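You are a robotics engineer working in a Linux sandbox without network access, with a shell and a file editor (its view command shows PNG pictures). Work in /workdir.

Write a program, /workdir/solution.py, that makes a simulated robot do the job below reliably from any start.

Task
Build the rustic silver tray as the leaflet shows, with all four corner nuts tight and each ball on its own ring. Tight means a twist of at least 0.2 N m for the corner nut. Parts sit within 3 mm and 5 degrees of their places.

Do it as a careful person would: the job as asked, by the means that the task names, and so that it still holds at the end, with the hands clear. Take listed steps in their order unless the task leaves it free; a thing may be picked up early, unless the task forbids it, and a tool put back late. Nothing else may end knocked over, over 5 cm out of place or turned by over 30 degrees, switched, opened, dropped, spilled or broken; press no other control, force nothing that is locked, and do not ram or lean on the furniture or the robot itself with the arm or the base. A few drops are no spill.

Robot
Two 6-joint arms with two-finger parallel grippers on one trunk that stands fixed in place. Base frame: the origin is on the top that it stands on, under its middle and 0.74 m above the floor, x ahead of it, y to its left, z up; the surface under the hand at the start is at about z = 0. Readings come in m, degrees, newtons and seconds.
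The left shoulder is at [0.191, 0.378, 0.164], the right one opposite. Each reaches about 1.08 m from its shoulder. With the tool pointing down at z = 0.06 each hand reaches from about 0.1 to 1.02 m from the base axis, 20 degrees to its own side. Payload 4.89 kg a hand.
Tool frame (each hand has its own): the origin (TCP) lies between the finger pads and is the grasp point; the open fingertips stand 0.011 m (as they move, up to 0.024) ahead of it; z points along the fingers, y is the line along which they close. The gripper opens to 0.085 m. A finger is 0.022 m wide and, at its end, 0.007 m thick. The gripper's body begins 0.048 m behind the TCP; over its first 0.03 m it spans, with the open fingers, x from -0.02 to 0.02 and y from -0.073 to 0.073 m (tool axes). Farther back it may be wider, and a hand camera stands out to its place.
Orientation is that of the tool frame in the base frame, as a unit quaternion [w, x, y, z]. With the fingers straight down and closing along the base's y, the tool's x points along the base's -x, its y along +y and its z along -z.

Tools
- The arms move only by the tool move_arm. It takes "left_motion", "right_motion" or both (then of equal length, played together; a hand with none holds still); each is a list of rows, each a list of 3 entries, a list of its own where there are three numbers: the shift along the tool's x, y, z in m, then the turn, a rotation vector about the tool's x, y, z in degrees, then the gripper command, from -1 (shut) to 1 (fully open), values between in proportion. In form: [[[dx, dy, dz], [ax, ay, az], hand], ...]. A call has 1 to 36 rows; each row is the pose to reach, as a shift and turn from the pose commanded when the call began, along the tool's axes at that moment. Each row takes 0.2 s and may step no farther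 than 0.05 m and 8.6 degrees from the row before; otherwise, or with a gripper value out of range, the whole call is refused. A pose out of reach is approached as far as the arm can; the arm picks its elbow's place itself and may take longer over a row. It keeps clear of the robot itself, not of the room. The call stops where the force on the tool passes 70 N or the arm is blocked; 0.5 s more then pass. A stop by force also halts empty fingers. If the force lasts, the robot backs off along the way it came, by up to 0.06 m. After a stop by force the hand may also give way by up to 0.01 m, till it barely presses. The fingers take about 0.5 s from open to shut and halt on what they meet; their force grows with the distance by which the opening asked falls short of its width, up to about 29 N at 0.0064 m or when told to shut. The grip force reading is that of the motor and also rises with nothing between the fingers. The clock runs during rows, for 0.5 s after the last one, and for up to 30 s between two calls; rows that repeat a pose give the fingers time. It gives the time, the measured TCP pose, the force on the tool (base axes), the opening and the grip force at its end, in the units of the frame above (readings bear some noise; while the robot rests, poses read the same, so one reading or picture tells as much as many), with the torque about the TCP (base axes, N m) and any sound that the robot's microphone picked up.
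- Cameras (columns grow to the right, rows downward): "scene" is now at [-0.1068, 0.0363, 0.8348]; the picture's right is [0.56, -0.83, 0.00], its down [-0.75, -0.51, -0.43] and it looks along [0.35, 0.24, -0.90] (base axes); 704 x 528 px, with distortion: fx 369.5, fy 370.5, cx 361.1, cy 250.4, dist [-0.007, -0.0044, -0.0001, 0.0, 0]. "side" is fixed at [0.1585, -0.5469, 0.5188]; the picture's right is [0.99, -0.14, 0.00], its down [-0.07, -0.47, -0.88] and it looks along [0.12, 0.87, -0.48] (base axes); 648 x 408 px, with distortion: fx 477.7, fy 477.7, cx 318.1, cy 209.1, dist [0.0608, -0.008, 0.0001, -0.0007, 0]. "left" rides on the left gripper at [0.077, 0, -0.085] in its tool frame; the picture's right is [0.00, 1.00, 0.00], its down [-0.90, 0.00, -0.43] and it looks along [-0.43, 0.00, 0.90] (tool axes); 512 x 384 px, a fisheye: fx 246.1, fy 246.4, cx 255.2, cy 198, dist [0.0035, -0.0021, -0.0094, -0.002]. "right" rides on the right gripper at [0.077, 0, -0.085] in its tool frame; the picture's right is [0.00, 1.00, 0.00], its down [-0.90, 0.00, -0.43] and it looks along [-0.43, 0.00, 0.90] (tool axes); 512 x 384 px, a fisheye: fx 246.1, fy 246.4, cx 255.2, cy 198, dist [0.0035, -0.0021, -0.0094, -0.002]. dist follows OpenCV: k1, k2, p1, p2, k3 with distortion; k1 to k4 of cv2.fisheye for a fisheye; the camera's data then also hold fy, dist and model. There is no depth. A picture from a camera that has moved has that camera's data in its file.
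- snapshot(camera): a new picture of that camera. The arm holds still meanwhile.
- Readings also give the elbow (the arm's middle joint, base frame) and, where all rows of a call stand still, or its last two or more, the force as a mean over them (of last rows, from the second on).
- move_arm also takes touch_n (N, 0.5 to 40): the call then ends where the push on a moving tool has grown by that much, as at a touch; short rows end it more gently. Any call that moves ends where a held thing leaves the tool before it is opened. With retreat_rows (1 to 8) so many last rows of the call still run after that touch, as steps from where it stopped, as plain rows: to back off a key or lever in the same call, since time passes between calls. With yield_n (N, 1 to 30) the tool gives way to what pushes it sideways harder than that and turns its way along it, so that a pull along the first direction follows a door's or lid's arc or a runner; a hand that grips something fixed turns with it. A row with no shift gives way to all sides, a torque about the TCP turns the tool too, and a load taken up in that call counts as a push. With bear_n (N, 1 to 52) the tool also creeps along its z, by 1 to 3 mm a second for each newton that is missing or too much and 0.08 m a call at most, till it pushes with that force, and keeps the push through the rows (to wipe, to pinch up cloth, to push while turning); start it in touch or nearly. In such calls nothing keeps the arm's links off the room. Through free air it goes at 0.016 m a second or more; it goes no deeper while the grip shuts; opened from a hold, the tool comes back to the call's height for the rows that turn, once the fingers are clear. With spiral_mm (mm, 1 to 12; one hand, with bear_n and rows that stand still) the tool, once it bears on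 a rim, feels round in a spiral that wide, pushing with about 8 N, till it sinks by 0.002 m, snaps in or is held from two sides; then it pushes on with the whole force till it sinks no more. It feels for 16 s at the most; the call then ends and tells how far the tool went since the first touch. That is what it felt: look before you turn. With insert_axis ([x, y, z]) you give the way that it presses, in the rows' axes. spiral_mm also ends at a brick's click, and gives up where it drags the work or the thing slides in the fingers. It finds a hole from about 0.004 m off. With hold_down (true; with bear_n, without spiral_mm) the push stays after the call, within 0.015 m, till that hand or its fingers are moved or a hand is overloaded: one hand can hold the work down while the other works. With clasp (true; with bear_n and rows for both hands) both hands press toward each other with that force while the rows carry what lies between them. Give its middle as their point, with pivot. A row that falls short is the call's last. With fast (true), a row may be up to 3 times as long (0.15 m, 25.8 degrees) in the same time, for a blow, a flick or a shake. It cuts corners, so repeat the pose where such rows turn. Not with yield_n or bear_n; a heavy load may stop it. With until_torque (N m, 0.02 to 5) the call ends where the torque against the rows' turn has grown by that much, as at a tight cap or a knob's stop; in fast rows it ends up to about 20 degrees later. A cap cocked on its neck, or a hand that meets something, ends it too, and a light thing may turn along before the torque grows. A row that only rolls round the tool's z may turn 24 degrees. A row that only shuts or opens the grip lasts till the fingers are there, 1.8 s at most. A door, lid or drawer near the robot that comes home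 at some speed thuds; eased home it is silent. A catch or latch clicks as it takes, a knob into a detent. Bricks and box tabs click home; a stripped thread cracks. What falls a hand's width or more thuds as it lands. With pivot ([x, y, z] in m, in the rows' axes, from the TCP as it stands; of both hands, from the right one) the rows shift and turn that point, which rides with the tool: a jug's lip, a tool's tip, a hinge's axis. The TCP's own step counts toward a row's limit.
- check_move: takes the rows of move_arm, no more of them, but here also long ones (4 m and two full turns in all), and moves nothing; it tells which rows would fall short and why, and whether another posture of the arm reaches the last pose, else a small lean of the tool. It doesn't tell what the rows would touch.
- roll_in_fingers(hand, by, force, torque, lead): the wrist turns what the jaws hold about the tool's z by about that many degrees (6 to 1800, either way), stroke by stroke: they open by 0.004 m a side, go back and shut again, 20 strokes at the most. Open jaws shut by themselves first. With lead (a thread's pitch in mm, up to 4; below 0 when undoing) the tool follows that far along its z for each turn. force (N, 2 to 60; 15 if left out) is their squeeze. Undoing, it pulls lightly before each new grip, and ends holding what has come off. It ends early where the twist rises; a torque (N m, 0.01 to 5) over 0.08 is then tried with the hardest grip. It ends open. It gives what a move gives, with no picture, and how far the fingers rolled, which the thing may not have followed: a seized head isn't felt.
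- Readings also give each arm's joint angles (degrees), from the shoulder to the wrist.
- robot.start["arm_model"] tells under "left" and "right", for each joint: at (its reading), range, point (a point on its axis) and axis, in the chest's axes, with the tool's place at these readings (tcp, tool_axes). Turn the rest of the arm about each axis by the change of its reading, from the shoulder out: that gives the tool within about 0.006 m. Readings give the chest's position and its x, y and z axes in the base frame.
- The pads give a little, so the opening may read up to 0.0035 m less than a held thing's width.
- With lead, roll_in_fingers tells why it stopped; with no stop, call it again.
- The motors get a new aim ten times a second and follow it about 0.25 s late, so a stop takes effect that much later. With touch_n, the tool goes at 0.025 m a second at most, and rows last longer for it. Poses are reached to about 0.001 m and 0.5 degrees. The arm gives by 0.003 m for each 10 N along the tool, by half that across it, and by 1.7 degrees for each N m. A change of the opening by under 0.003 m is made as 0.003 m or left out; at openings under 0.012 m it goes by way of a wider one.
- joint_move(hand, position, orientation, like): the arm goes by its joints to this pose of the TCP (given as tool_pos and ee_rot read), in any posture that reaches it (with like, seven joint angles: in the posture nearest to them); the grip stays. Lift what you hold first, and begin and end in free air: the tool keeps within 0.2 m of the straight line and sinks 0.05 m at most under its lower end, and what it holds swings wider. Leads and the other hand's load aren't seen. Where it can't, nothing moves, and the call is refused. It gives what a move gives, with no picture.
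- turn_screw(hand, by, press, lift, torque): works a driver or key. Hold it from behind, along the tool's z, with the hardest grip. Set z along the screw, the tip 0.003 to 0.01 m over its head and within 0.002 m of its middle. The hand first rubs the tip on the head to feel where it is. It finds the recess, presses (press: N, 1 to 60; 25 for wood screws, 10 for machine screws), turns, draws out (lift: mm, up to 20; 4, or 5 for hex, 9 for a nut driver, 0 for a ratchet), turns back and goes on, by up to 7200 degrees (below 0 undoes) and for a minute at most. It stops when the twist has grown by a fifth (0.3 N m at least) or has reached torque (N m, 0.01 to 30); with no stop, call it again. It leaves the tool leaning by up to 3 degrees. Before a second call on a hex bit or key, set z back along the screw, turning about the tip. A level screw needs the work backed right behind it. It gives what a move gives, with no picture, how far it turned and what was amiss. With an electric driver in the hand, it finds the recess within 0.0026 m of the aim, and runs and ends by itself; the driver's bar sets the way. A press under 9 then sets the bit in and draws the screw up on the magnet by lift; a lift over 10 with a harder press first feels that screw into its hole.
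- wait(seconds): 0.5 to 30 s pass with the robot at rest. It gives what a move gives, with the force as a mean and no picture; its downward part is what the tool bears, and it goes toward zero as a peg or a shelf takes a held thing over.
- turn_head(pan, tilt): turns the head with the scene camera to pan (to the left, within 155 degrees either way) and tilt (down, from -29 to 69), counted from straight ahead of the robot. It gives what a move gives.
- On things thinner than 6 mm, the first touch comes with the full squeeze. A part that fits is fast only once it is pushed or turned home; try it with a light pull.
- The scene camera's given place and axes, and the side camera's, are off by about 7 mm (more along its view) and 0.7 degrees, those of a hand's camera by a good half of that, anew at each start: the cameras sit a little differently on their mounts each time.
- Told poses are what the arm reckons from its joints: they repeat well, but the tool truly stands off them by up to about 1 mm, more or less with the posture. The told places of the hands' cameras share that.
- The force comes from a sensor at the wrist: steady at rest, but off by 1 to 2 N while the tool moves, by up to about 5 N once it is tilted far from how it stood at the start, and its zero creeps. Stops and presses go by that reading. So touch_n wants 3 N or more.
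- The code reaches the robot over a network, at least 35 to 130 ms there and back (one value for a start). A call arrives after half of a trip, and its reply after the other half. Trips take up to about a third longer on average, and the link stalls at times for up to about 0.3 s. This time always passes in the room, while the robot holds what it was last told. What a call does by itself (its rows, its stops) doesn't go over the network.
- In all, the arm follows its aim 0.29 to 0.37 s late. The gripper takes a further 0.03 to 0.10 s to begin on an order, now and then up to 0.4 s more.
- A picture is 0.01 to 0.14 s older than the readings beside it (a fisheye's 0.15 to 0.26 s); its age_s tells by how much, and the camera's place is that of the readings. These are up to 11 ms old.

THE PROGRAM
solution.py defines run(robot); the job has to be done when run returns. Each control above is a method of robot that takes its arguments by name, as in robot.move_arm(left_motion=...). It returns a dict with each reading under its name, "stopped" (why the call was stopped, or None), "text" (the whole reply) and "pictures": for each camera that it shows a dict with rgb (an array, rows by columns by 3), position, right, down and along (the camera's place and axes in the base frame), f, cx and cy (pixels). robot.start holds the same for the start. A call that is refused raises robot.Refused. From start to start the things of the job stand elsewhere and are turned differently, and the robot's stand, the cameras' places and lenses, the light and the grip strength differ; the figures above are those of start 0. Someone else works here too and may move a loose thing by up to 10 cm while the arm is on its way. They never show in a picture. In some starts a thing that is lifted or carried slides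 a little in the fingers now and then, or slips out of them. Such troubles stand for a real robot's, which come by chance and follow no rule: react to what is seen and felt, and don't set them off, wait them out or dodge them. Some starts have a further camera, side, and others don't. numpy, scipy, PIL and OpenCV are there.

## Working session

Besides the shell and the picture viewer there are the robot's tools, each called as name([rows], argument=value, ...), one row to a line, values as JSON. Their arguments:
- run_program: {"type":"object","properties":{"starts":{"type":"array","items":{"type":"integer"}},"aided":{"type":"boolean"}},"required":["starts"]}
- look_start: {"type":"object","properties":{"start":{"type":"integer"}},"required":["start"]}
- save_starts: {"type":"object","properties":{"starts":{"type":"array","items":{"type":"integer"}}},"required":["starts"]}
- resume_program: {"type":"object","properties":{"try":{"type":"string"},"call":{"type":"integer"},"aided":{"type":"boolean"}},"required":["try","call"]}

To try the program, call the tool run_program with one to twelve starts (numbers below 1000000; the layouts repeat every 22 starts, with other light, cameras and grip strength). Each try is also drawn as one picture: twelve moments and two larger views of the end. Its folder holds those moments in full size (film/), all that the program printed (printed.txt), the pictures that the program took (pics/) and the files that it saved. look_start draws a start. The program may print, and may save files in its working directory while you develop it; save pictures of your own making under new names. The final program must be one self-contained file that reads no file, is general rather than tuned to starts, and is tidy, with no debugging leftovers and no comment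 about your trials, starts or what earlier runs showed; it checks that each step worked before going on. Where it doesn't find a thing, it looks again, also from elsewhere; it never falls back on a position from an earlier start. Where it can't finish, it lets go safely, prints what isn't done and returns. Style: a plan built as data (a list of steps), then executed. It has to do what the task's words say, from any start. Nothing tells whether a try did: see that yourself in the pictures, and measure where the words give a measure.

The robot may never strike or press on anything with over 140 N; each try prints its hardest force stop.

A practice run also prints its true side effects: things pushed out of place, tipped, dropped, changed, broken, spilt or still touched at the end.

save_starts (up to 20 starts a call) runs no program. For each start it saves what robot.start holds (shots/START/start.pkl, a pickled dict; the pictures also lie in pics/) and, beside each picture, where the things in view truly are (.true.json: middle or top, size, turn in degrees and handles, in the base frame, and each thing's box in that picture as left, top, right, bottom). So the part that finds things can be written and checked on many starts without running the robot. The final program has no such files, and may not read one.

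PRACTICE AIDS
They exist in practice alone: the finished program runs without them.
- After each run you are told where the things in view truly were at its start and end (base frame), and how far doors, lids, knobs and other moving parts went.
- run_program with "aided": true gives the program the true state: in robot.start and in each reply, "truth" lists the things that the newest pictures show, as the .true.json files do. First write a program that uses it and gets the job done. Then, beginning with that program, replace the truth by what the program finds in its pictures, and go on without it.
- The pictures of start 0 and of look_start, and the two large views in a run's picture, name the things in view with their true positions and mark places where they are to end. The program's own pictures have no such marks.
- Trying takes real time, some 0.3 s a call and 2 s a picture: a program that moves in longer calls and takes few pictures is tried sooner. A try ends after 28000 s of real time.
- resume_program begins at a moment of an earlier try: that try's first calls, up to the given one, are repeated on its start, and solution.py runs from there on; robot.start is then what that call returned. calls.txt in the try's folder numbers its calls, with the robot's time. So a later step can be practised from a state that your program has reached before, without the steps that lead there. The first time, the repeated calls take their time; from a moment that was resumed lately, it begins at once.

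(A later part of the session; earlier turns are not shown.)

```bash
cd /workdir; ./lg.sh 046_start67 "step 9" 200 | sed -n 150,200p; sed -n 264,285p src/6_skills.py; cat src/3_arm.py
```

```text
[572]   touch (361.2,98.9,105.1 y-24.49 t0.1) dz 20.2
[573]   bear held z 77.1 grip 31.8 F[-0.4  0.8  3.5] M[-0.16  0.06  0.03] gap 0.0268
[573]   pressed False 17.1 misfit 0.17
[573] ## cap nut 3: the cap nut does not go onto the post
[574]   carry 0.13
[575] ## cap nut 3: the left arm did not get to [0.28 0.03 0.07]: it fell short
[576] ## cap nut 3: the left arm did not get to [0.28 0.03 0.15]: it fell short
[577]   carry 0.13
[578]   STOP 
[578] ## cap nut 3: the left arm did not get to [ 0.32 -0.18  0.06]: 
[579]   carry 0.13
[580]   SOUND ['heard: crash']
[580] ## cap nut 3: the left arm did not get to [ 0.26 -0.26  0.06]: it fell short
[581] ## cap nut 3: the left arm did not get to [ 0.26 -0.27  0.15]: it fell short
[582]   carry 0.13
[583]   STOP 
[583] ## cap nut 3: the left arm did not get to [ 0.26 -0.26  0.06]: 
[584]   SOUND ['heard: thud']
[584]   carry 0.13
[585]   STOP 
[585] ## cap nut 3: the left arm did not get to [ 0.26 -0.26  0.06]: 
[586]   carry 0.13
[587]   STOP 
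[587] ## cap nut 3: the left arm did not get to [ 0.26 -0.26  0.06]: 

        def clear(tool):
            return (obstacles.distance(apply(tool, points)) > 0.02 and obstacles.distance(apply(tool, load)) > 0.035
                    and (arm.held.kind.length < 0.1 or arm.room(tool, apply(tool, load)) > 0))

        heights = (height for height in (0.13, 0.16, 0.2) if all(map(clear, arm.swing(goal, height)[::3])))
        arm.travel(goal, next(heights, 0.3))

    def line_up(self, arm, place):
        """Brings the held part over its place, just above the height of the posts, as the camera sees both."""
        kind = arm.held.kind

        def goal(height=LINE_UP_HEIGHT):
            return shift(z=height - place[2, 3]) @ self.tray.pose @ place @ inverse(arm.held.pose)

        overhead = 0.125 if any(thing.kind is HANDLE for thing in self.mounted) else 0.1
        self.carry(arm, arm.raised(goal(), goal(overhead)[2, 3]))
        views = [self.inspect(arm)]
        if not self.track(views):
            views = [self.find_tray(arm)]
        if apart(arm.tool, goal()) > 0.005 or arm.tool[2, 3] > goal(overhead)[2, 3] + 0.02:
            self.carry(arm, arm.raised(goal(), goal(overhead)[2, 3]))


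# ---------------------------------------------------------------- the arms

SIDES = {'left': 1, 'right': -1}
DOWN = turn(y=180)
SHOULDER_HEIGHT, UPPER_ARM, FOREARM, ARM_LENGTH = 0.164, 0.425, 0.392, 0.8165
WRIST_ASIDE, WRIST_AHEAD, HAND_LENGTH = 0.134, 0.1, 0.242
SHOULDER_SWEEP = 0.19
CAMERA_PLACE = [0.077, 0.0, -0.085]
FULL_GAP = 0.085
STILL_ROWS = 3


class Trouble(Exception):
    """A step did not go as planned; the message says how."""


class Arm:
    """One arm with its gripper and camera. The readings are shared between the two arms."""

    def __init__(self, robot, hand, readings):
        self.robot, self.hand, self.readings = robot, hand, readings
        self.side = SIDES[hand]
        self.base = np.array(robot.start['arm_model'][hand]['point'][0][:2])
        self.mount = np.zeros(6)
        self.opening = FULL_GAP
        self.held = None
        self.aim = None
        self.mishaps = []

    @property
    def tool(self):
        w, x, y, z = self.readings[self.hand + '_ee_rot']
        pose = shift(*self.readings[self.hand + '_tool_pos'])
        pose[:3, :3] = Rotation.from_quat([x, y, z, w]).as_matrix()
        return pose

    @property
    def gap(self):
        return self.readings[self.hand + '_finger_gap']

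    @property
    def torque(self):
        """The torque about the upright with which the hand is turning something clockwise."""
        return self.readings[self.hand + '_moment'][2]

    @property
    def weight(self):
        return -self.readings[self.hand + '_wrist_force'][2]

    def load(self):
        """The held part, in the base frame."""
        return self.held.moved(self.tool)

    def heading(self, point):
        """The direction of the arm's plane when the wrist stands over this point."""
        x, y = point[:2] - self.base
        return np.degrees(np.arctan2(y, x) + self.side * np.arcsin(min(1.0, WRIST_ASIDE / np.hypot(x, y))))

    def posture(self, tool):
        """For a tool pose: the heading, how far out and up from the shoulder the forearm ends, and the wrist's roll."""
        wrist = tool[:3, 3] - HAND_LENGTH * tool[:3, 2]
        heading = self.heading(wrist)
        ahead, aside = turn(z=heading)[:3, :2].T
        link = unit(np.cross(tool[:3, 2], aside))
        end = wrist - WRIST_AHEAD * link - [*self.base, SHOULDER_HEIGHT]
        roll = np.degrees(np.arctan2(-link @ tool[:3, 1], -link @ tool[:3, 0]))
        return heading, end @ ahead, end[2], roll

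    def leeway(self, tool):
        """How far a pose is from the limits of reach and roll, the own shoulder, the mast and the other arm."""
        heading, out, up, roll = self.posture(tool)
        span = np.hypot(out, up)
        rise = np.arctan2(up, out) + np.arccos(np.clip((UPPER_ARM ** 2 + span ** 2 - FOREARM ** 2) / (2 * UPPER_ARM * span), -1, 1))
        elbow = self.base + turn(z=heading)[:2, :2] @ [UPPER_ARM * np.cos(rise), -self.side * WRIST_ASIDE]
        flange, tip, camera = apply(tool, [[0, 0, -0.2], [0, 0, 0], CAMERA_PLACE])[:, :2]
        nearest = np.interp(tool[2, 3], [0.035, 0.085], [0.247, 0.226]) + 0.0005 * tilt_of(tool)
        other_base = self.base * [1, -1]
        return min(ARM_LENGTH - span,
                   up + SHOULDER_HEIGHT - 0.14,
                   (171 - abs(roll)) / 1000,
                   np.linalg.norm(flange - self.base) - nearest,
                   np.linalg.norm(elbow) - 0.072,
                   min(np.linalg.norm(tip), np.linalg.norm(flange)) - 0.1,
                   min(np.linalg.norm(tip - other_base), np.linalg.norm(flange - other_base)) - 0.145,
                   np.linalg.norm(camera - other_base) - 0.1)

    def room(self, tool, points):
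        """How far points that the tool carries stay from the mast and the shoulders, seen from above."""
        shoulder = self.base + turn(z=self.posture(tool)[0])[:2, :2] @ [0, -self.side * WRIST_ASIDE]
        columns = [(self.base, 0.11), (shoulder, 0.12), (self.base * [1, -1], SHOULDER_SWEEP + 0.02), (np.zeros(2), 0.09)]
        return min(np.linalg.norm(points[:, :2] - middle, axis=1).min() - radius for middle, radius in columns)

    def raised(self, tool, height):
        """The pose moved straight up or down to the height, or as high as the arm reaches."""
        _, out, up, _ = self.posture(tool)
        room = np.sqrt(max((ARM_LENGTH - 0.002) ** 2 - out ** 2, 0.0)) - up
        return shift(z=min(height - tool[2, 3], room)) @ tool

    def play(self, path, openings=None, **options):
        """Moves through these poses, one row each. Returns why it stopped, or None."""
        start, self.aim = self.tool, path[-1]
        openings = [self.opening] * len(path) if openings is None else openings
        for first in range(0, len(path), 36):
            steps = [untwist(inverse(start) @ pose) for pose in path[first:first + 36]]
            rows = [[step[:3].tolist(), step[3:].tolist(), 2 * opening / FULL_GAP - 1]
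                    for step, opening in zip(steps, openings[first:])]
            try:
                self.readings.update(self.robot.move_arm(**{self.hand + '_motion': rows}, **options))
            except self.robot.Refused as refusal:
                raise Trouble(f'a move of the {self.hand} arm was refused: {refusal}') from refusal
            start, self.opening = path[first + len(rows) - 1], openings[first + len(rows) - 1]
            if self.readings['stopped']:
                break
        return self.readings['stopped']

    def follow(self, path):
        """Moves through free air and comes to rest."""
        stopped = self.play(path + [path[-1]] * STILL_ROWS)
        miss = untwist(inverse(self.tool) @ path[-1])
        if stopped or np.linalg.norm(miss[:3]) > 0.02 or np.linalg.norm(miss[3:]) > 4:
            raise Trouble(f'the {self.hand} arm did not get to {path[-1][:3, 3].round(3)}: {stopped or "it fell short"}')

    def go(self, goal):
        self.follow(line(self.tool, goal))

    def swing(self, goal, height):
        """The way from above the tool to above a goal: round the arm's base, and no farther ahead than its ends."""
        ends = [self.raised(pose, max(height, pose[2, 3])) for pose in (self.tool, goal)]
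        ahead = max(ends[0][0, 3], ends[1][0, 3], self.base[0] + 0.33) - self.base[0]

        def polar(pose):
            x, y = pose[:2, 3] - self.base
            lean = untwist(inverse(turn(z=yaw_of(pose)) @ DOWN) @ pose)[3:]
            roll = self.posture(pose)[3]
            return np.r_[np.arctan2(y, x), np.hypot(x, y), max(height, pose[2, 3]),
                         roll + wrap(yaw_of(pose) - self.heading(pose[:3, 3]) - roll), lean]

        first, last = polar(ends[0]), polar(ends[1])

        def between(share):
            bearing, radius, z, roll, *lean = first + (last - first) * share
            wide = min(0.33, min(first[1], last[1]) + 0.2 * abs(last[0] - first[0]) + 0.001 * abs(last[3] - first[3]))
            radius += max(0.0, wide - radius) * min(1.0, 4 * share, 4 - 4 * share)
            radius = min(radius, ahead / max(np.cos(bearing), 1e-3))
            point = self.base + radius * np.array([np.cos(bearing), np.sin(bearing)])
            return self.raised(shift(*point, z) @ turn(z=roll + self.heading(point)) @ DOWN @ turn(*lean), z)

        return [between(share) for share in np.linspace(0, 1, 121)]

    def travel(self, goal, height=0.2):
        """Rises, swings over to the goal, and comes down."""
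        swing = self.swing(goal, height)
        self.follow(thin(line(self.tool, swing[0], 0.01) + swing + line(swing[-1], goal, 0.01), self.tool))

    def settle(self, goal, within, points=((0, 0, 0),)):
        """Brings these points of the tool closely to where the goal has them, coming in from a little above."""
        for _ in range(4):
            if np.linalg.norm((apply(self.tool, points) - apply(goal, points)) * [1, 1, 0.3], axis=1).max() < within:
                break
            detour = shift(z=0.006) @ goal
            self.follow(line(self.tool, detour) + [detour, goal])

    def lower(self, goal, touch=4.0):
        """Moves slowly to the pose, but stops at a touch. Returns whether it touched."""
        return bool(self.play(line(self.tool, goal, 0.004) + [goal], touch_n=touch))

    def bear_down(self, path):
        """Presses lightly downward while the hand moves through these poses."""
        self.play(path, bear_n=4, insert_axis=(-self.tool[2, :3]).tolist())

    def feel_round(self):
        """Bears down while the hand goes round in shrinking circles."""
        radii = np.linspace(0.0025, 0, 24)
        self.bear_down([shift(*turn(z=60 * k)[:2, 0] * radius) @ self.tool for k, radius in enumerate(radii)])

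    def set_opening(self, opening):
        self.play([self.tool] * 3, [opening] * 3)

    def park(self):
        """Turns the arm to the back, so that its shoulder leaves the bench to the other arm."""
        point = self.base + 0.48 * turn(z=150 * self.side)[:2, 0]
        goal = shift(*point, 0.3) @ turn(z=self.heading(point)) @ DOWN
        if apart(self.tool, goal) > 0.03:
            self.travel(goal, 0.3)

    def look(self):
        picture = self.robot.snapshot(camera=self.hand)['pictures'][self.hand]
        return View(picture, self.tool, self.gap, self.mount)


def line(start, goal, stride=0.04):
    """The poses of a straight move, in steps that one row may take."""
    change = untwist(inverse(start) @ goal)
    count = int(max(np.linalg.norm(change[:3]) / stride, np.linalg.norm(change[3:]) / 8)) + 1
    return [start @ twist(change * k / count) for k in range(1, count + 1)]


def thin(path, start):
    """The fewest of a path's closely spaced poses that rows can follow."""
    kept = [start]
    for pose, following in zip(path, path[1:]):
        step = untwist(inverse(kept[-1]) @ following)
        if np.linalg.norm(step[:3]) > 0.045 or np.linalg.norm(step[3:]) > 8:
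            kept += line(kept[-1], pose, 0.046)
    return kept[1:] + line(kept[-1], path[-1], 0.046)
```

```bash
cd /workdir; cat src/5_bench.py; ls runs/046_start67 runs/046_start67/film; ls runs/046_start67/pics | awk -F_ '{print $1}' | tr '\n' ' ' | cut -c1-1200
```

```text
# ---------------------------------------------------------------- what is on the bench

KIT = {LONG_SLAT: 4, SHORT_SLAT: 2, HANDLE: 2, NUT: 4, RING: 4,
       WHITE_BALL: 1, LARGE_BALL: 1, SMALL_BALL: 1, GOLD_BALL: 1}
BARE_PEGS = tuple(Thing(PEG, shift(*peg, FLOOR.height)) for peg in PEGS)
MAP_CELL, MAP_CORNER = 0.004, np.array([0.0, -1.0])
HOVER_HEIGHT = 0.15
MOUNT_SPREAD = [0.003, 0.003, 0.005, 0.4, 0.4, 0.4]


class Bench:
    """Finds the tray and the loose parts, and keeps track of them."""

    def __init__(self, robot):
        readings = dict(robot.start)
        self.arms = [Arm(robot, hand, readings) for hand in SIDES]
        self.tray = None
        self.mounted = []
        self.loose = []
        self.refuted = []
        self.free_map = None
        self.back = 0.7
        self.ends = (-1.0, 1.0)

    def use(self, arm):
        for other in self.arms:
            if other is not arm:
                other.park()
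        return arm

    def built(self):
        """The parts on the tray, in the base frame."""
        return [thing.moved(self.tray.pose) for thing in self.mounted]

    def mount(self, thing):
        """Notes a part as built in."""
        self.set_mounted(self.mounted + [thing.moved(inverse(self.tray.pose))])
        self.loose = [other for other in self.loose if self.could_be_loose(other)]

    def set_mounted(self, things):
        """With parts on it, the tray is seen by its pegs, and once rings hide these, by the top of its frame."""
        rim = tuple(thing for thing in things if thing.kind.shape in ('slat', 'nut') and thing.pose[2, 3] > 0.03)
        marks = rim if any(thing.kind is RING for thing in things) else BARE_PEGS
        self.mounted, self.tray = things, replace(self.tray, kind=TRAY, marks=marks)

    def known(self, kind):
        """The loose parts of a kind, upright or not."""
        return [thing for thing in self.loose if part_of(thing.kind) is kind]

    def wanted(self, kind):
        """How many parts of a kind are still to be built in."""
        return KIT[kind] - sum(thing.kind is kind for thing in self.mounted)

    def missing(self, kind):
        return self.wanted(kind) > len(self.known(kind))

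    def solids(self, things):
        """These things, with the whole tray as far as it is built."""
        boards = (self.tray.pose @ shift(z=FLOOR.height / 2), [FLOOR.length / 2, FLOOR.width / 2, FLOOR.height / 2], 0.0)
        return Obstacles([self.tray, *self.built(), *things], [boards])

    def could_be_loose(self, thing):
        """Whether any of a thing's kind are left, and its spot is not taken by the tray."""
        room = self.solids([]).distance(apply(thing.pose, spine(thing.kind)))
        return self.wanted(part_of(thing.kind)) > 0 and room > (0.008 if part_of(thing.kind) is NUT else 0.002)

    def look_alikes(self, kind):
        """The kind, with the loose ones that might be taken for it."""
        return [other for other in KIT
                if self.wanted(other) and other.colour == kind.colour and (other.length > 0.1) == (kind.length > 0.1)]

    def on_tray(self, thing):
        return floor_gap(self.tray.pose, thing) < 0.01

    def hemmed_in(self, thing):
        """Whether a thing lies so near the tray that its walls are in the gripper's way."""
        return floor_gap(self.tray.pose, thing) < 0.052

    def obstacles(self, but=None, signs=False):
        """All known things but one, the leaflet, and if asked the signs behind the mats."""
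        extra = [(shift(self.back + 0.025) @ turn(y=31) @ shift(0.05, 0, 0.15), [0.05, 2, 0.16], 0.0)]
        if signs:
            extra.append((shift(self.back + 0.01), [0.01, 2, 0.04], 0.0))
        return Obstacles([self.tray, *self.built(), *(thing for thing in self.loose if thing is not but)], extra)

    def overview(self, arm, pose):
        self.use(arm).opening = FULL_GAP
        arm.travel(arm.raised(pose, pose[2, 3]), pose[2, 3])
        return arm.look()

    def plausible(self, thing, view):
        """Whether a sighting can be a loose part, and is no print, no glint in mid-air and no known illusion."""
        x, y, z = thing.pose[:3, 3]
        within = x < self.back + 0.1 and self.ends[0] < y < self.ends[1] and -0.006 < z < 0.1
        refutals = sum(thing.kind is other.kind and overlap(thing, other) for other in self.refuted)
        if not within or refutals > 1 or not self.could_be_loose(thing):
            return False
        if thing.kind.length > 0.1:
            return True
        bearers = self.solids([other for other in self.loose if other.kind.length > 0.1 or other.kind is RING])
        rests = z < 0.018 or bearers.distance(thing.pose[None, :3, 3]) < 0.006
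        return rests and (view.stands_out(thing) or (bool(self.mounted) and self.on_tray(thing) and z > 0.005))

    def note(self, things, view):
        """Adds what was seen in a view to the known loose parts, and returns it."""
        seen = distinct(thing for thing in things if self.plausible(thing, view))
        older = [thing for thing in self.loose
                 if not any(thing.kind.colour == new.kind.colour and overlap(thing, new) for new in seen)]
        self.loose = distinct(older + seen)
        return seen

    def past_tray(self, views, kind):
        """For a small kind, the views less all of the tray that stands higher than it would on the floor."""
        return [view.without([self.tray, *self.built()] * (kind.length < 0.1), FLOOR.height + kind.height) for view in views]

    def verified(self, thing, views, allowance):
        """A thing as it is measured in the views, or None if they don't bear it out."""
        thing = measure(thing, self.past_tray(views, thing.kind))
        shown = sure(thing, allowance) and any(view.has_colours(thing) for view in views)
        return thing if shown and self.could_be_loose(thing) else None

    def survey(self):
        """Looks along the bench from its middle outward, and calibrates both hand cameras on the floor."""
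        views, floors = [], []
        for arm in self.arms:
            for aside in (0.1, 0.3, 0.5, 0.7):
                view = self.overview(arm, shift(0.335, aside * arm.side, 0.3) @ DOWN)
                views.append(view)
                floors += detect(view, Thing(FLOOR, shift(*view.tool[:2, 3]), marks=BARE_PEGS), 0.2)
        if not floors:
            raise Trouble('the floor is not in sight')
        self.tray = distinct(floors)[0]
        for arm in sorted(self.arms, key=lambda arm: -np.linalg.norm(arm.base - self.tray.pose[:2, 3])):
            self.calibrate(arm)
        seen = [thing for view in views for thing in self.note(on_bench(view, KIT, view.tool[:2, 3], 0.23), view)]
        ends = [abs(thing.pose[0, 0]) * LONG_SLAT.length / 2 + thing.pose[0, 3] for thing in seen if thing.kind is LONG_SLAT]
        if not ends:
            raise Trouble('no long slat is in sight')
        self.back = np.median(ends) + 0.012
        self.map_bench(views)
        seen = distinct(thing for thing in seen
                        if thing.pose[0, 3] < self.back + 0.01 and self.ends[0] < thing.pose[1, 3] < self.ends[1])
        self.loose = [thing for kind, count in KIT.items() for thing in [t for t in seen if t.kind is kind][:count]]

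    def views_of_tray(self, arm):
        """Tool poses from which an arm sees the whole tray, from three sides."""
        out = self.tray.pose[:2, 3] - arm.base
        point = arm.base + unit(out) * np.clip(np.linalg.norm(out), 0.3, 0.76)
        over = shift(*point) @ turn(z=np.degrees(np.arctan2(out[1], out[0])))
        return [over @ shift(0, y, z) @ turn(z=yaw) @ DOWN
                for y, z, yaw in ((0.06, 0.2, 0), (0, 0.15, 100), (0, 0.15, -100), (-0.06, 0.2, 0))]

    def calibrate(self, arm):
        """Finds how a hand's camera really sits: where the floor is the same in views from all sides."""
        views = []
        for pose in self.views_of_tray(arm):
            self.use(arm).travel(pose, 0.16)
            views.append(arm.look())
        seen = detect(views[0], self.tray, 0.15)
        if not seen:
            raise Trouble('the floor is no longer where it was')
        spread = [0.01, 0.01, 0, 0, 0, 3]
        floor = fit(seen[0], views, spread, (10, 6, 4, 2, 2), MOUNT_SPREAD)
        floor = fit(replace(floor, pose=level(floor.pose)), views, spread, (4, 2, 2), MOUNT_SPREAD)
        if min(match(floor, [view]) for view in views) < 0.7:
            arm.mount[:] = 0
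            raise Trouble(f'the {arm.hand} camera\'s views of the floor disagree')
        self.tray = floor

    def track(self, views):
        """Refines the tray's pose in these views. Returns whether they show it about where it was."""
        if self.tray.marks[0].kind is PEG:
            views = [view.without(self.built() + list(filter(self.on_tray, self.loose))) for view in views]
        tray = refit(self.tray, views, lying_spread(TRAY))
        if not sure(tray) or apart(tray.pose, self.tray.pose) > 0.01:
            return False
        self.tray = replace(tray, pose=level(tray.pose))
        return True

    def spot_tray(self, arm):
        """Looks at the tray from above, from more sides if need be. Returns the view that shows it, or None.

        The pegs' pattern repeats itself, so a tray that has moved has to show itself whole.
        """
        for pose in self.views_of_tray(arm):
            self.use(arm).travel(pose, 0.3 if arm.held else 0.2)
            view = arm.look().without([arm.load()] if arm.held else [])
            if self.track([view]):
                return view
            for tray in detect(view, self.tray, 0.15):
                if np.sum(view.shares(tray) > 0.35) >= max(4, len(tray.marks) - 1):
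                    self.tray = replace(tray, pose=level(tray.pose))
                    return view
        return None

    def find_tray(self, arm):
        view = self.spot_tray(arm)
        if view is None:
            raise Trouble('the tray is not in sight')
        return view

    def look_twice(self, arm, point, yaw=0, height=0.23):
        """Views of a spot from two sides."""
        out = point - arm.base
        point = arm.base + unit(out) * np.clip(np.linalg.norm(out) + 0.03, 0.31, 0.74)
        over = shift(*point, height) @ turn(z=arm.heading(point) + yaw)
        self.use(arm).opening = FULL_GAP
        views = []
        for side in (1, -1):
            arm.travel(arm.raised(over @ shift(0.03 * side, 0.06 * side) @ DOWN, height))
            views.append(arm.look())
        return views

    def look_round(self, arm, kind, point):
        """Looks from four sides for a part round a spot, however it may lie there, and for its neighbours."""
        views = self.look_twice(arm, point) + self.look_twice(arm, point, 90)
        alikes = self.look_alikes(kind)
        others = on_bench(views[0], [other for other in KIT if self.wanted(other) and other not in alikes], point, 0.16)
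        near = [thing for thing in self.loose if apart(thing.pose, shift(*point)) < 0.12]
        self.loose = [thing for thing in self.loose if thing not in near]
        found = [self.verified(thing, views, 0.12 * (thing in near)) for thing in near + list(filter(self.could_be_loose, others))]
        for alike in alikes:
            clear = self.past_tray(views, alike)
            if alike is NUT:
                found += detect_nuts(clear, point, 0.16)
            else:
                found += [thing for way in ways_to_lie(alike) for thing in detect_anywhere(clear, way, point, 0.16)]
        self.note(filter(None, found), views[0])

    def refute(self, arm, thing):
        """Forgets a thing that has proved not to lie as it was seen, and looks round for it."""
        self.loose.remove(thing)
        self.refuted.append(thing)
        self.look_round(arm, part_of(thing.kind), thing.pose[:2, 3])

    def search(self, kind, last_seen):
        """Looks over the bench, from where a part was last seen outward, till all of its kind are accounted for."""
        points = [np.array([x, y]) for x in (0.2, 0.42) for y in np.arange(self.ends[0] + 0.12, self.ends[1], 0.21)]
        for point in sorted([self.tray.pose[:2, 3], *points], key=lambda point: apart(shift(*point), last_seen)):
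            if not self.missing(kind):
                return
            self.look_round(min(self.arms, key=lambda arm: abs(np.linalg.norm(point - arm.base) - 0.45)), kind, point)
        self.refuted = []

    def map_bench(self, views):
        """Notes for each cell its distance from anything that is neither bare bench nor the floor; below zero, within it."""
        cells = np.moveaxis(np.indices((160, 500)), 0, -1) * MAP_CELL + MAP_CORNER
        ground = np.dstack([cells, np.full(cells.shape[:2], MAT_TOP / 2)])
        on_floor = abs(apply(inverse(self.tray.pose), ground)[..., :2])
        free = (on_floor < [FLOOR.length / 2 + 0.006, FLOOR.width / 2 + 0.006]).all(axis=2)
        for view in views:
            pixels = view.project(ground)
            near = abs(ground[..., 1] - view.tool[1, 3]) < 0.22
            free |= near & view.shows(pixels) & is_colour(sample(view.tones, pixels), 'bench')
        free &= ground[..., 0] < self.back + 0.028
        free = cv2.morphologyEx(free.astype(np.uint8), cv2.MORPH_CLOSE, np.ones((4, 4), np.uint8))
        self.free_map = (ndimage.distance_transform_edt(free) - ndimage.distance_transform_edt(1 - free)) * MAP_CELL
        bare = ground[self.free_map > 0.015][:, 1]
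        self.ends = (min(bare.min(), 0.0) - 0.04, max(bare.max(), 0.0) + 0.04)

    def margin(self, kind, poses):
        """How much free bench there is round a part at each of these poses."""
        grid = [(x * kind.length / 2, y * kind.width / 2, 0, 1) for x in np.linspace(-1, 1, 15) for y in np.linspace(-1, 1, 9)]
        x, y = np.moveaxis((poses[..., :2, :] @ np.transpose(grid) - MAP_CORNER[:, None]) / MAP_CELL, -2, 0)
        return ndimage.map_coordinates(self.free_map, [x, y], order=1).min(axis=-1)


def spine(kind):
    """Points through the middle of a part."""
    reach = max(0.0, kind.length / 2 - 0.02)
    return np.linspace([-reach, 0, kind.height / 2], [reach, 0, kind.height / 2], 25)


def floor_gap(floors, thing):
    """How far the middle of a thing stays from a floor at each of these poses, seen from above."""
    points = np.insert(apply(thing.pose, spine(thing.kind)[::3]), 3, 1, axis=1).T
    beyond = abs(inverse(floors) @ points)[..., :2, :] - [[FLOOR.length / 2], [FLOOR.width / 2]]
    return np.linalg.norm(np.maximum(beyond, 0), axis=-2).min(axis=-1)


def anchors(kind):
    """The points of a part that have to meet the tray: a slat's holes, or the middle."""
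    return [(*hole, 0) for hole in holes(kind)] if kind.shape == 'slat' else [(0, 0, 0)]


def misfit(thing, place):
    """How far, on the level, a part is from a place, whichever way round it lies."""
    points = apply(thing.pose, anchors(thing.kind))[:, :2]
    wanted = apply(place, anchors(thing.kind))[:, :2]
    return min(np.linalg.norm(points - order, axis=1).max() for order in (wanted, wanted[::-1]))
runs/046_start67:
calls.txt
film
film.png
fits.pkl
log.txt
pics
printed.txt
solution.py
state1.pkl
state10.pkl
state11.pkl
state12.pkl
state2.pkl
state3.pkl
state4.pkl
state5.pkl
state6.pkl
state7.pkl
state8.pkl
state9.pkl

runs/046_start67/film:
00_0s.png
01_36s.png
02_98s.png
03_166s.png
04_251s.png
05_318s.png
06_441s.png
07_546s.png
08_759s.png
09_938s.png
10_1228s.png
11_1329s.png
000 000 000 000 000 000 000 000 006 006 008 008 011 011 013 013 019 019 021 021 024 024 026 026 029 029 031 031 034 034 036 036 043 043 045 045 048 048 050 050 053 053 063 063 066 066 076 076 079 079 081 081 086 086 089 089 092 092 099 099 101 101 103 103 106 106 108 108 113 113 116 116 118 118 123 123 130 130 132 132 134 134 137 137 139 139 144 144 146 146 148 148 155 155 157 157 159 159 162 162 164 164 169 169 171 171 173 173 180 180 182 182 184 184 187 187 189 189 194 194 196 196 202 202 204 204 210 210 213 213 215 215 217 217 219 219 224 224 226 226 229 229 235 235 237 237 239 239 241 241 243 243 250 250 252 252 255 255 262 262 264 264 266 266 268 268 270 270 276 276 278 278 281 281 291 291 295 295 311 311 313 313 319 319 321 321 326 326 328 328 330 330 336 336 339 339 341 341 346 346 348 348 355 355 357 357 360 360 419 419 421 421 426 426 428 428 431 431 491 491 493 493 499 499 501 501 504 504 518 518 529 529 531 531 533 533 535 535 545 545 555 555 557 557 563 563 565 565 568 568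 571 571 585 585 596 596 598 598 600 600 602 602 607 607 609 609 611 611 614 614 616 616 
```

```bash
cd /workdir; cat vv.py | head -40; python3 vv.py 3 600 46.67:454 46.67:456 46.67:459 46.67:470 46.67:473 46.67:485 46.67:489 46.67:498 46.67:518; sed -n 440,530p runs/046_start67/calls.txt | cut -c1-160
```

```text
"""vv.py cols width RUN:call[:crop] ... draws logged fits (crop = x0,y0,x1,y1); suffix r on call = raw"""
import sys,pickle
from off import *
import devrun
def picfile(run,call):
    sn=[int(l.split()[0]) for l in open(run+'/calls.txt') if 'snapshot' in l];fs=pics(run[5:])
    return dict(zip(sn[::-1],fs[::-1]))[call]
def load(run,call):
    F=pickle.load(open(run+'/fits.pkl','rb')) if __import__('os').path.exists(run+'/fits.pkl') else []
    fs=[f for f in F if f[0]==call]
    p=loadpic(picfile(run,call))
    if not fs: return mkview(picfile(run,call)),[]
    v=View(p,fs[-1][2],0.022,fs[-1][1]);v.clear=np.unpackbits(fs[-1][3])[:v.clear.size].reshape(v.clear.shape)
    K=devrun.KINDS;th={}
    for f in sorted(fs,key=lambda f:-f[6]): th.setdefault((f[4],f[8]),Thing(K[f[4]],f[5],f[6],tuple(Thing(K[n],q) for n,q in f[7])))
    return v,list(th.values())
def rundir(s):
    a,b=s.split('.');return f'runs/{int(a):03d}_start{b}'
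if __name__=='__main__':
    ims=[];lab=[]
    for a in sys.argv[3:]:
        a=a.split(':');raw=a[1].endswith('r');v,th=load(rundir(a[0]),int(a[1].rstrip('r')))
        crop=eval(a[2]) if len(a)>2 else None;k=4 if crop else 2
        im=draw(v,[] if raw else th,k,mask=not raw)
        if crop: im=im[crop[1]*k:crop[3]*k,crop[0]*k:crop[2]*k]
        ims.append(im);lab.append(a[0]+':'+a[1])
    montage(ims,'v/m1.png',int(sys.argv[1]),int(sys.argv[2]),lab)
440 965.1 s move_arm
441 966.0 s move_arm
442 967.0 s move_arm
443 967.9 s move_arm
444 969.4 s move_arm
445 971.3 s move_arm
446 976.6 s move_arm
447 976.7 s snapshot
448 978.5 s move_arm
449 978.5 s snapshot
450 981.7 s move_arm
451 984.4 s move_arm
452 985.9 s move_arm
453 987.7 s move_arm
454 987.8 s snapshot
455 991.1 s move_arm
456 991.2 s snapshot
457 993.4 s move_arm
458 995.4 s move_arm
459 995.5 s snapshot
460 997.2 s move_arm
461 1002.8 s move_arm
462 1003.8 s move_arm
463 1009.3 s move_arm
464 1010.4 s move_arm
465 1015.9 s move_arm
466 1017.6 s move_arm
467 1021.0 s move_arm
468 1022.1 s move_arm
469 1023.6 s move_arm
470 1025.5 s move_arm
471 1027.0 s move_arm
472 1029.6 s move_arm
473 1029.7 s snapshot
474 1031.7 s move_arm
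475 1034.5 s move_arm
476 1036.0 s move_arm
477 1037.5 s move_arm
478 1039.2 s move_arm
479 1048.0 s move_arm
480 1050.5 s move_arm
481 1058.7 s move_arm
482 1064.2 s move_arm
483 1064.3 s snapshot
484 1066.1 s move_arm
485 1066.3 s snapshot
486 1071.7 s move_arm
487 1071.8 s snapshot
488 1073.6 s move_arm
489 1073.7 s snapshot
490 1077.2 s move_arm
491 1078.7 s move_arm
492 1080.2 s move_arm
493 1082.0 s move_arm
494 1090.8 s move_arm
495 1096.2 s move_arm
496 1105.0 s move_arm
497 1106.9 s move_arm
498 1107.0 s snapshot
499 1109.0 s move_arm
500 1112.6 s move_arm
501 1114.2 s move_arm
502 1115.7 s move_arm
503 1117.4 s move_arm
504 1127.2 s move_arm
505 1129.7 s move_arm
506 1137.7 s move_arm
507 1143.4 s move_arm
508 1143.5 s snapshot
509 1145.3 s move_arm
510 1145.4 s snapshot
511 1148.8 s move_arm
512 1150.7 s move_arm
513 1153.2 s move_arm
514 1154.8 s move_arm
515 1156.5 s move_arm
516 1156.6 s snapshot
517 1159.7 s move_arm
518 1159.8 s snapshot
519 1164.3 s move_arm
520 1164.4 s snapshot
521 1170.2 s move_arm
522 1172.3 s move_arm
523 1172.4 s snapshot
524 1173.8 s move_arm
525 1179.3 s move_arm
526 1180.3 s move_arm
527 1185.8 s move_arm
528 1186.9 s move_arm
529 1192.4 s move_arm
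530 1193.9 s move_armTraceback (most recent call last):
  File "/workdir/vv.py", line 22, in <module>
    a=a.split(':');raw=a[1].endswith('r');v,th=load(rundir(a[0]),int(a[1].rstrip('r')))
                                               ~~~~^^^^^^^^^^^^^^^^^^^^^^^^^^^^^^^^^^^^
  File "/workdir/vv.py", line 11, in load
    p=loadpic(picfile(run,call))
              ~~~~~~~^^^^^^^^^^
  File "/workdir/vv.py", line 7, in picfile
    return dict(zip(sn[::-1],fs[::-1]))[call]
           ~~~~~~~~~~~~~~~~~~~~~~~~~~~~^^^^^^
KeyError: 470
```

View /workdir/runs/046_start67/film.png

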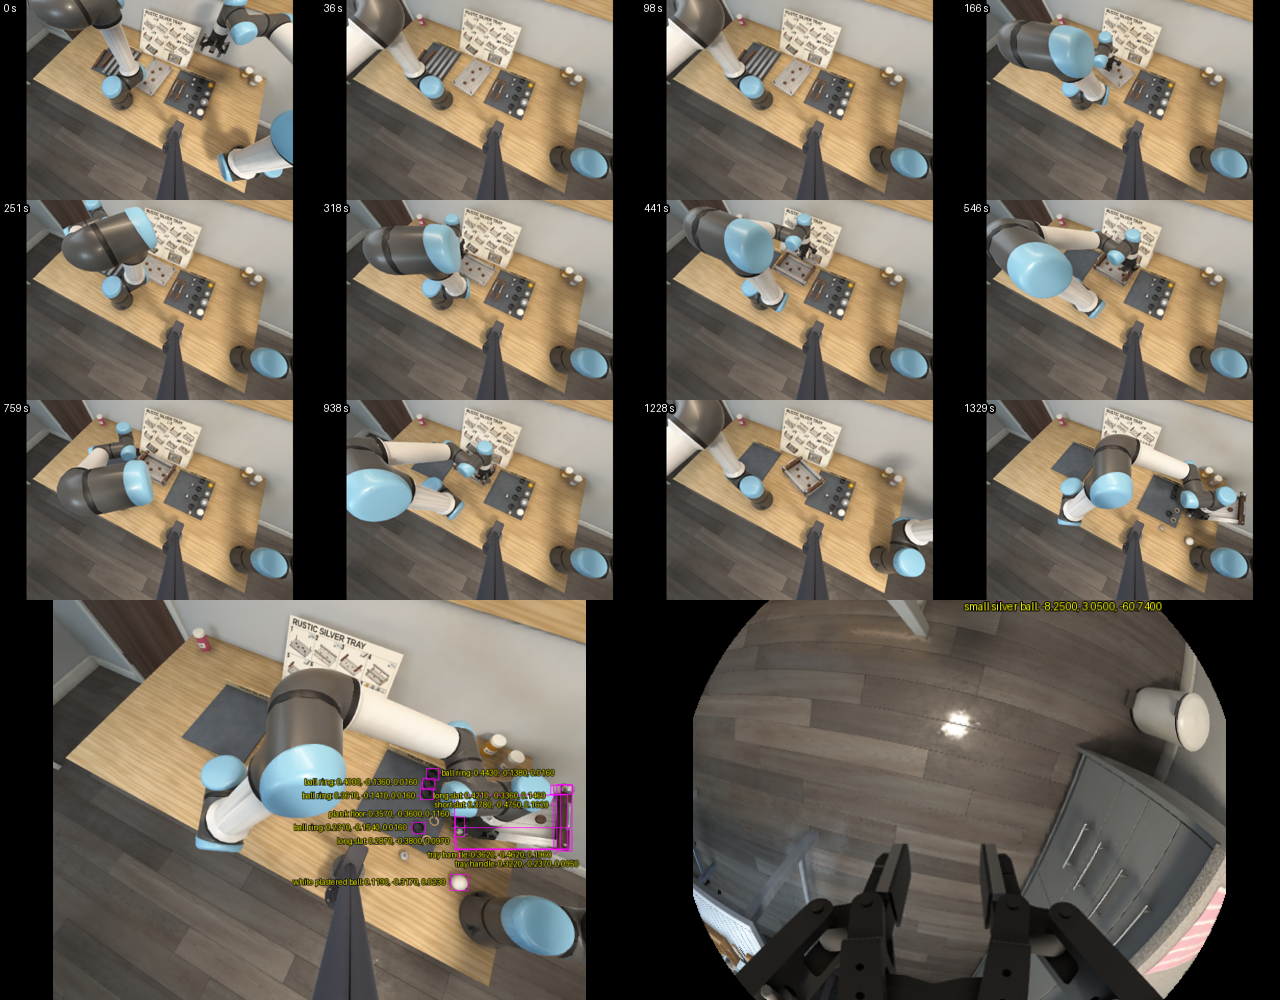

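```bash
cd /workdir; python3 vv.py 3 600 46.67:454 46.67:459 46.67:473r 46.67:485r 46.67:498r 46.67:520r 46.67:523r 46.67:562r 46.67:567r; cat devrun.py
```

```text
"""dev wrapper: tracing, state snapshots for resume"""
import sys,pickle,glob,time,traceback,os
import prog as P
from prog import *
np.set_printoptions(precision=2,suppress=True,linewidth=200)
class Proxy:
    def __init__(s,r): s.r=r;s.n=0;s.start=r.start;s.Refused=r.Refused;s.truth=None
    def __getattr__(s,k):
        if k.startswith('__'): raise AttributeError(k)
        f=getattr(s.r,k)
        def g(*a,**kw):
            s.n+=1;r=f(*a,**kw)
            if k=='snapshot': s.truth=r.get('truth');s.truth=s.truth.get('things') if isinstance(s.truth,dict) else s.truth
            if k=='move_arm' and not {'until_torque','touch_n','bear_n'}&set(kw) and len(list(kw.values())[0])==1 and sys._getframe(2).f_code.co_name=='tighten': log('  twist',round(r[list(kw)[0][:-7]+'_moment'][2]-sys._getframe(2).f_locals['zero'],2))
            if 'sound' in r['text'] or 'hear' in r['text']: log('  SOUND',[l for l in r['text'].split('\n') if 'sound' in l or 'hear' in l])
            if 'until_torque' in kw and r['stopped']: log('  torque stop',kw['until_torque'],r['stopped'][:60],r['left_moment'],r['right_moment'])
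            elif r['stopped'] and 'as was asked' not in r['stopped']: log('  STOP',r['stopped'][:150])
            return r
        return g
    def __getstate__(s): return {'n':s.n}
LOG=[];RB=[type("N",(),{"n":0})];FITS=[];View.call=0
def log(*a): LOG.append(f'[{RB[0].n}] '+' '.join(map(str,a)))
def ps(p): return f"({p[0,3]*1e3:.1f},{p[1,3]*1e3:.1f},{p[2,3]*1e3:.1f} y{yaw_of(p):.2f} t{tilt_of(p):.1f})"
def tw(p): return untwist(p)*[1e3,1e3,1e3,1,1,1]
def truth(a):
    T=[t for t in (RB[0].truth or []) if 'centre' in t]
    c=apply(a.load().pose,[0,0,a.held.kind.height/2 if a.held.kind is not HANDLE else .022])
    t=min(T,key=lambda t:np.linalg.norm(t['centre']-c),default=None)
    if t is None or np.linalg.norm(t['centre']-c)>.03: return ''
    return 'TRUE-est %s tilt %s'%(np.round((t['centre']-c)@a.tool[:3,:3]*1e3,1),t.get('tilt'))
def wrapm(cls,name,fn):
    old=getattr(cls,name)
    def new(self,*a,**k):
        r=old(self,*a,**k);fn(self,r,*a,**k);return r
    setattr(cls,name,new)
def looked(s,v): v.call=RB[0].n
wrapm(Arm,'look',looked)
_fit=P.fit
def fit2(thing,views,spread,*a,**k):
    r=_fit(thing,views,spread,*a,**k)
    who=[sys._getframe(i).f_code.co_name for i in range(1,7)]
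    if not {'detect','detect_anywhere'}&set(who):
        for v in views: FITS.append((v.call,v.mount.copy(),v.tool,np.packbits(v.clear),r.kind.name,r.pose,r.score,[(m.kind.name,m.pose) for m in r.marks],next(w for w in who if w not in('refit','<genexpr>','<listcomp>','best_fit'))))
    return r
P.fit=fit2
wrapm(Bench,'survey',lambda s,r:log('survey back %.3f'%s.back,np.round(s.ends,2),ps(s.tray.pose),'\n'+'\n'.join(f'   {k.name}: '+' '.join(f'{ps(t.pose)}{t.score:.2f}' for t in s.loose if t.kind is k) for k in KIT)))
wrapm(Bench,'calibrate',lambda s,r,a:log('calib',a.hand,a.mount*[1e3,1e3,1e3,1,1,1],ps(s.tray.pose),'%.2f'%s.tray.score))
wrapm(Bench,'track',lambda s,r,v,*a:log('  track',r,len(v),ps(s.tray.pose),'%.2f'%s.tray.score))
wrapm(Bench,'note',lambda s,r,*a:s.free_map is not None and log('  note',' '.join(f'{t.kind.name}{ps(t.pose)}{t.score:.2f}' for t in r)))
def bestf(): return max(FITS[-4:],key=lambda f:f[6])
wrapm(Builder,'sighted',lambda s,r,*a:log('  sighted',r,'z %.1f'%(bestf()[5][2,3]*1e3),'t%.1f'%tilt_of(bestf()[5]),'%.2f'%bestf()[6]))
wrapm(Bench,'find_tray',lambda s,r,a:log('  find_tray',ps(s.tray.pose),'%.2f'%s.tray.score))
wrapm(Builder,'nest',lambda s,r,a,p:log('  nest',r,'%.1f'%(s.above(a,p)*1e3)))
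wrapm(Builder,'regain_nut',lambda s,r:log('  regain',r))
_tr=Arm.travel
def trv(s,g,h=.2):
    if s.held: log('  carry',h)
    _tr(s,g,h)
Arm.travel=trv
wrapm(Builder,'floor_path',lambda s,r:log('path',len(r),ps(r[0]),ps(r[-1]),'strain %.2f -> %.2f'%(s.post_strain(r[0]),s.post_strain(r[-1]))))
wrapm(Builder,'choose',lambda s,r,k,p:log('choose',k.name,r[0].arm.hand,'cost %.2f'%r[0].cost,ps(r[0].thing.pose),'tool',ps(r[0].taking()),'->' if r[1] else 'RELAY '+r[0].thing.kind.name,ps(r[0].goal@r[0].grip)))
wrapm(Builder,'examine',lambda s,r,ro:log('  examine',r,ps(ro.thing.pose),'%.2f'%ro.thing.score))
wrapm(Builder,'inspect',lambda s,r,a:log('  held',tw(a.held.pose@turn(x=180)),'%.2f'%a.held.score,'gap',a.gap,truth(a)))
wrapm(Builder,'press_home',lambda s,r,a,p,w:log('  pressed',r,'%.1f'%(s.above(a,p)*1e3),'misfit %.2f'%(1e3*_mis(a.load(),s.tray.pose@p))))
wrapm(Arm,'lower',lambda s,r,g,*a:r and log('  touch',ps(s.tool),'dz %.1f'%(1e3*(s.tool[2,3]-g[2,3]))))
def hz(a): return 'held z %.1f'%(1e3*(a.tool@a.held.pose)[2,3]) if a.held else ''
def ft(a): return f"grip {a.readings[a.hand+'_gripper_force']} F{np.array(a.readings[a.hand+'_wrist_force'])} M{np.array(a.readings[a.hand+'_moment'])} gap {a.gap}"
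wrapm(Arm,'feel_round',lambda s,r,*a:log('  bear',hz(s),ft(s)))
wrapm(Builder,'slip_on',lambda s,r,a,p:log('  slip_on',r,hz(a),ft(a)))
wrapm(Builder,'screw',lambda s,r,a,p:log('  screwed',hz(a),ft(a)))
_mis=P.misfit
def mis(t,p):
    r=_mis(t,p)
    if sys._getframe(1).f_code.co_name in('line_up','confirm','sighted'): log('  misfit %.2f'%(r*1e3),sys._getframe(1).f_code.co_name,'%.2f'%t.score,tw(inverse(p)@t.pose))
    return r
P.misfit=mis
KINDS={k.name+("%d"%k.tip if k.tip>90 else ""):k for k in [*vars(P).values(),*TOPPLED] if isinstance(k,Kind)}
KINDS.update({k.upright.name+" on its side":k for k in TOPPLED if k.tip==90})
P.Kind.__reduce__=lambda k:(kind_named,(k.name+("%d"%k.tip if k.tip>90 else ""),))
def kind_named(n): return KINDS[n]
def near(p,r=.2):
    return '; '.join('%s(%.0f,%.0f,%.0f y%s t%s)'%(t.get('name','')[:12],*np.array(t['centre'])*1e3,t.get('yaw'),t.get('tilt')) for t in (RB[0].truth or []) if 'centre' in t and np.linalg.norm(np.array(t['centre'][:2])-p)<r and (t.get('tilt') or 0)>3)
wrapm(Bench,'look_round',lambda s,r,a,k,p:log('  looked round',k.name,np.round(p*1e3),'missing',s.missing(k),'TILTED',near(p,.3)))
wrapm(Bench,"search",lambda s,r,k,p:log('  searched',k.name,'missing',s.missing(k)))
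wrapm(Builder,'drag',lambda s,r,t:log('  dragged',[x.kind.name+ps(x.pose) for x in t]))
def saboteur(robot,odds):
    import zlib
    rng=np.random.default_rng(zlib.crc32(robot.start['pictures']['left']['rgb'].tobytes())+odds.get('seed',0));st={'held':False,'n':-1}
    old=Arm.follow
    def follow(a,path):
        if a.held is None: st['held']=False;return old(a,path)
        if not st['held'] or sys._getframe(2).f_code.co_name=='grasp':
            st['held']=True;st['n']=rng.choice(3,p=odds.get('when',[.35,.55,.1])) if rng.random()<odds.get(a.held.kind.shape,0) else -1
        st['n']-=1
        if st['n']!=-1 or sys._getframe(2).f_code.co_name=='screw': return old(a,path)
        k=rng.integers(len(path));path=(path+[path[-1]]*2)[:k+3]
        a.play(path,[0.0]*(k+1)+[a.held.kind.width+.012]*2);a.set_opening(0.0);log('  SABOTAGE',a.held.kind.name,ps(a.load().pose))
        raise Trouble('slipped (sabotage)')
    Arm.follow=follow
def go(robot,resume=None,stop=None,hook=None,sabotage=None):
    if sabotage: saboteur(robot,sabotage)
    rb=RB[0]=Proxy(robot);plan=make_plan();first=0
    said=[]
    def say(*a):
        log('##',*a)
        if ': ' in a[0]:
            'sabotage' in a[0] or print(rb.n,a[0][:70]);said.append(a[0])
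            if said.count(a[0])>=(2 if "no loose" in a[0] else 4) and 'slipped' not in a[0]: raise SystemError('repeated trouble')
    P.print=say
    if resume:
        first=resume[1];b=pickle.load(open(glob.glob(f'/workdir/runs/{resume[0]}*/state{first}.pkl')[0],'rb'));rb.n=b.arms[0].robot.n
        for a in b.arms: a.robot=rb
        b.arms[0].readings.update({k:v for k,v in robot.start.items() if k in b.arms[0].readings})
    else: b=Builder(rb)
    t0=time.time()
    try:
        if hook: hook(b)
        for i,st in list(enumerate(plan))[first:stop]:
            log('== step',i,st.title,'clock',b.arms[0].readings['clock'],'real %.0f'%(time.time()-t0))
            if not carry_out(b,st): print('FAILED at',i,st.title);break
            b.arms[0].readings.pop('pictures',None)
            pickle.dump(b,open(f'state{i+1}.pkl','wb'))
    except SystemError as e: print(e)
    except Exception: print(traceback.format_exc()[-1500:])
    finally:
        print('real %.0f'%(time.time()-t0));open('log.txt','w').write('\n'.join(LOG));pickle.dump(FITS,open('fits.pkl','wb'))
Builder.fallen=None
```

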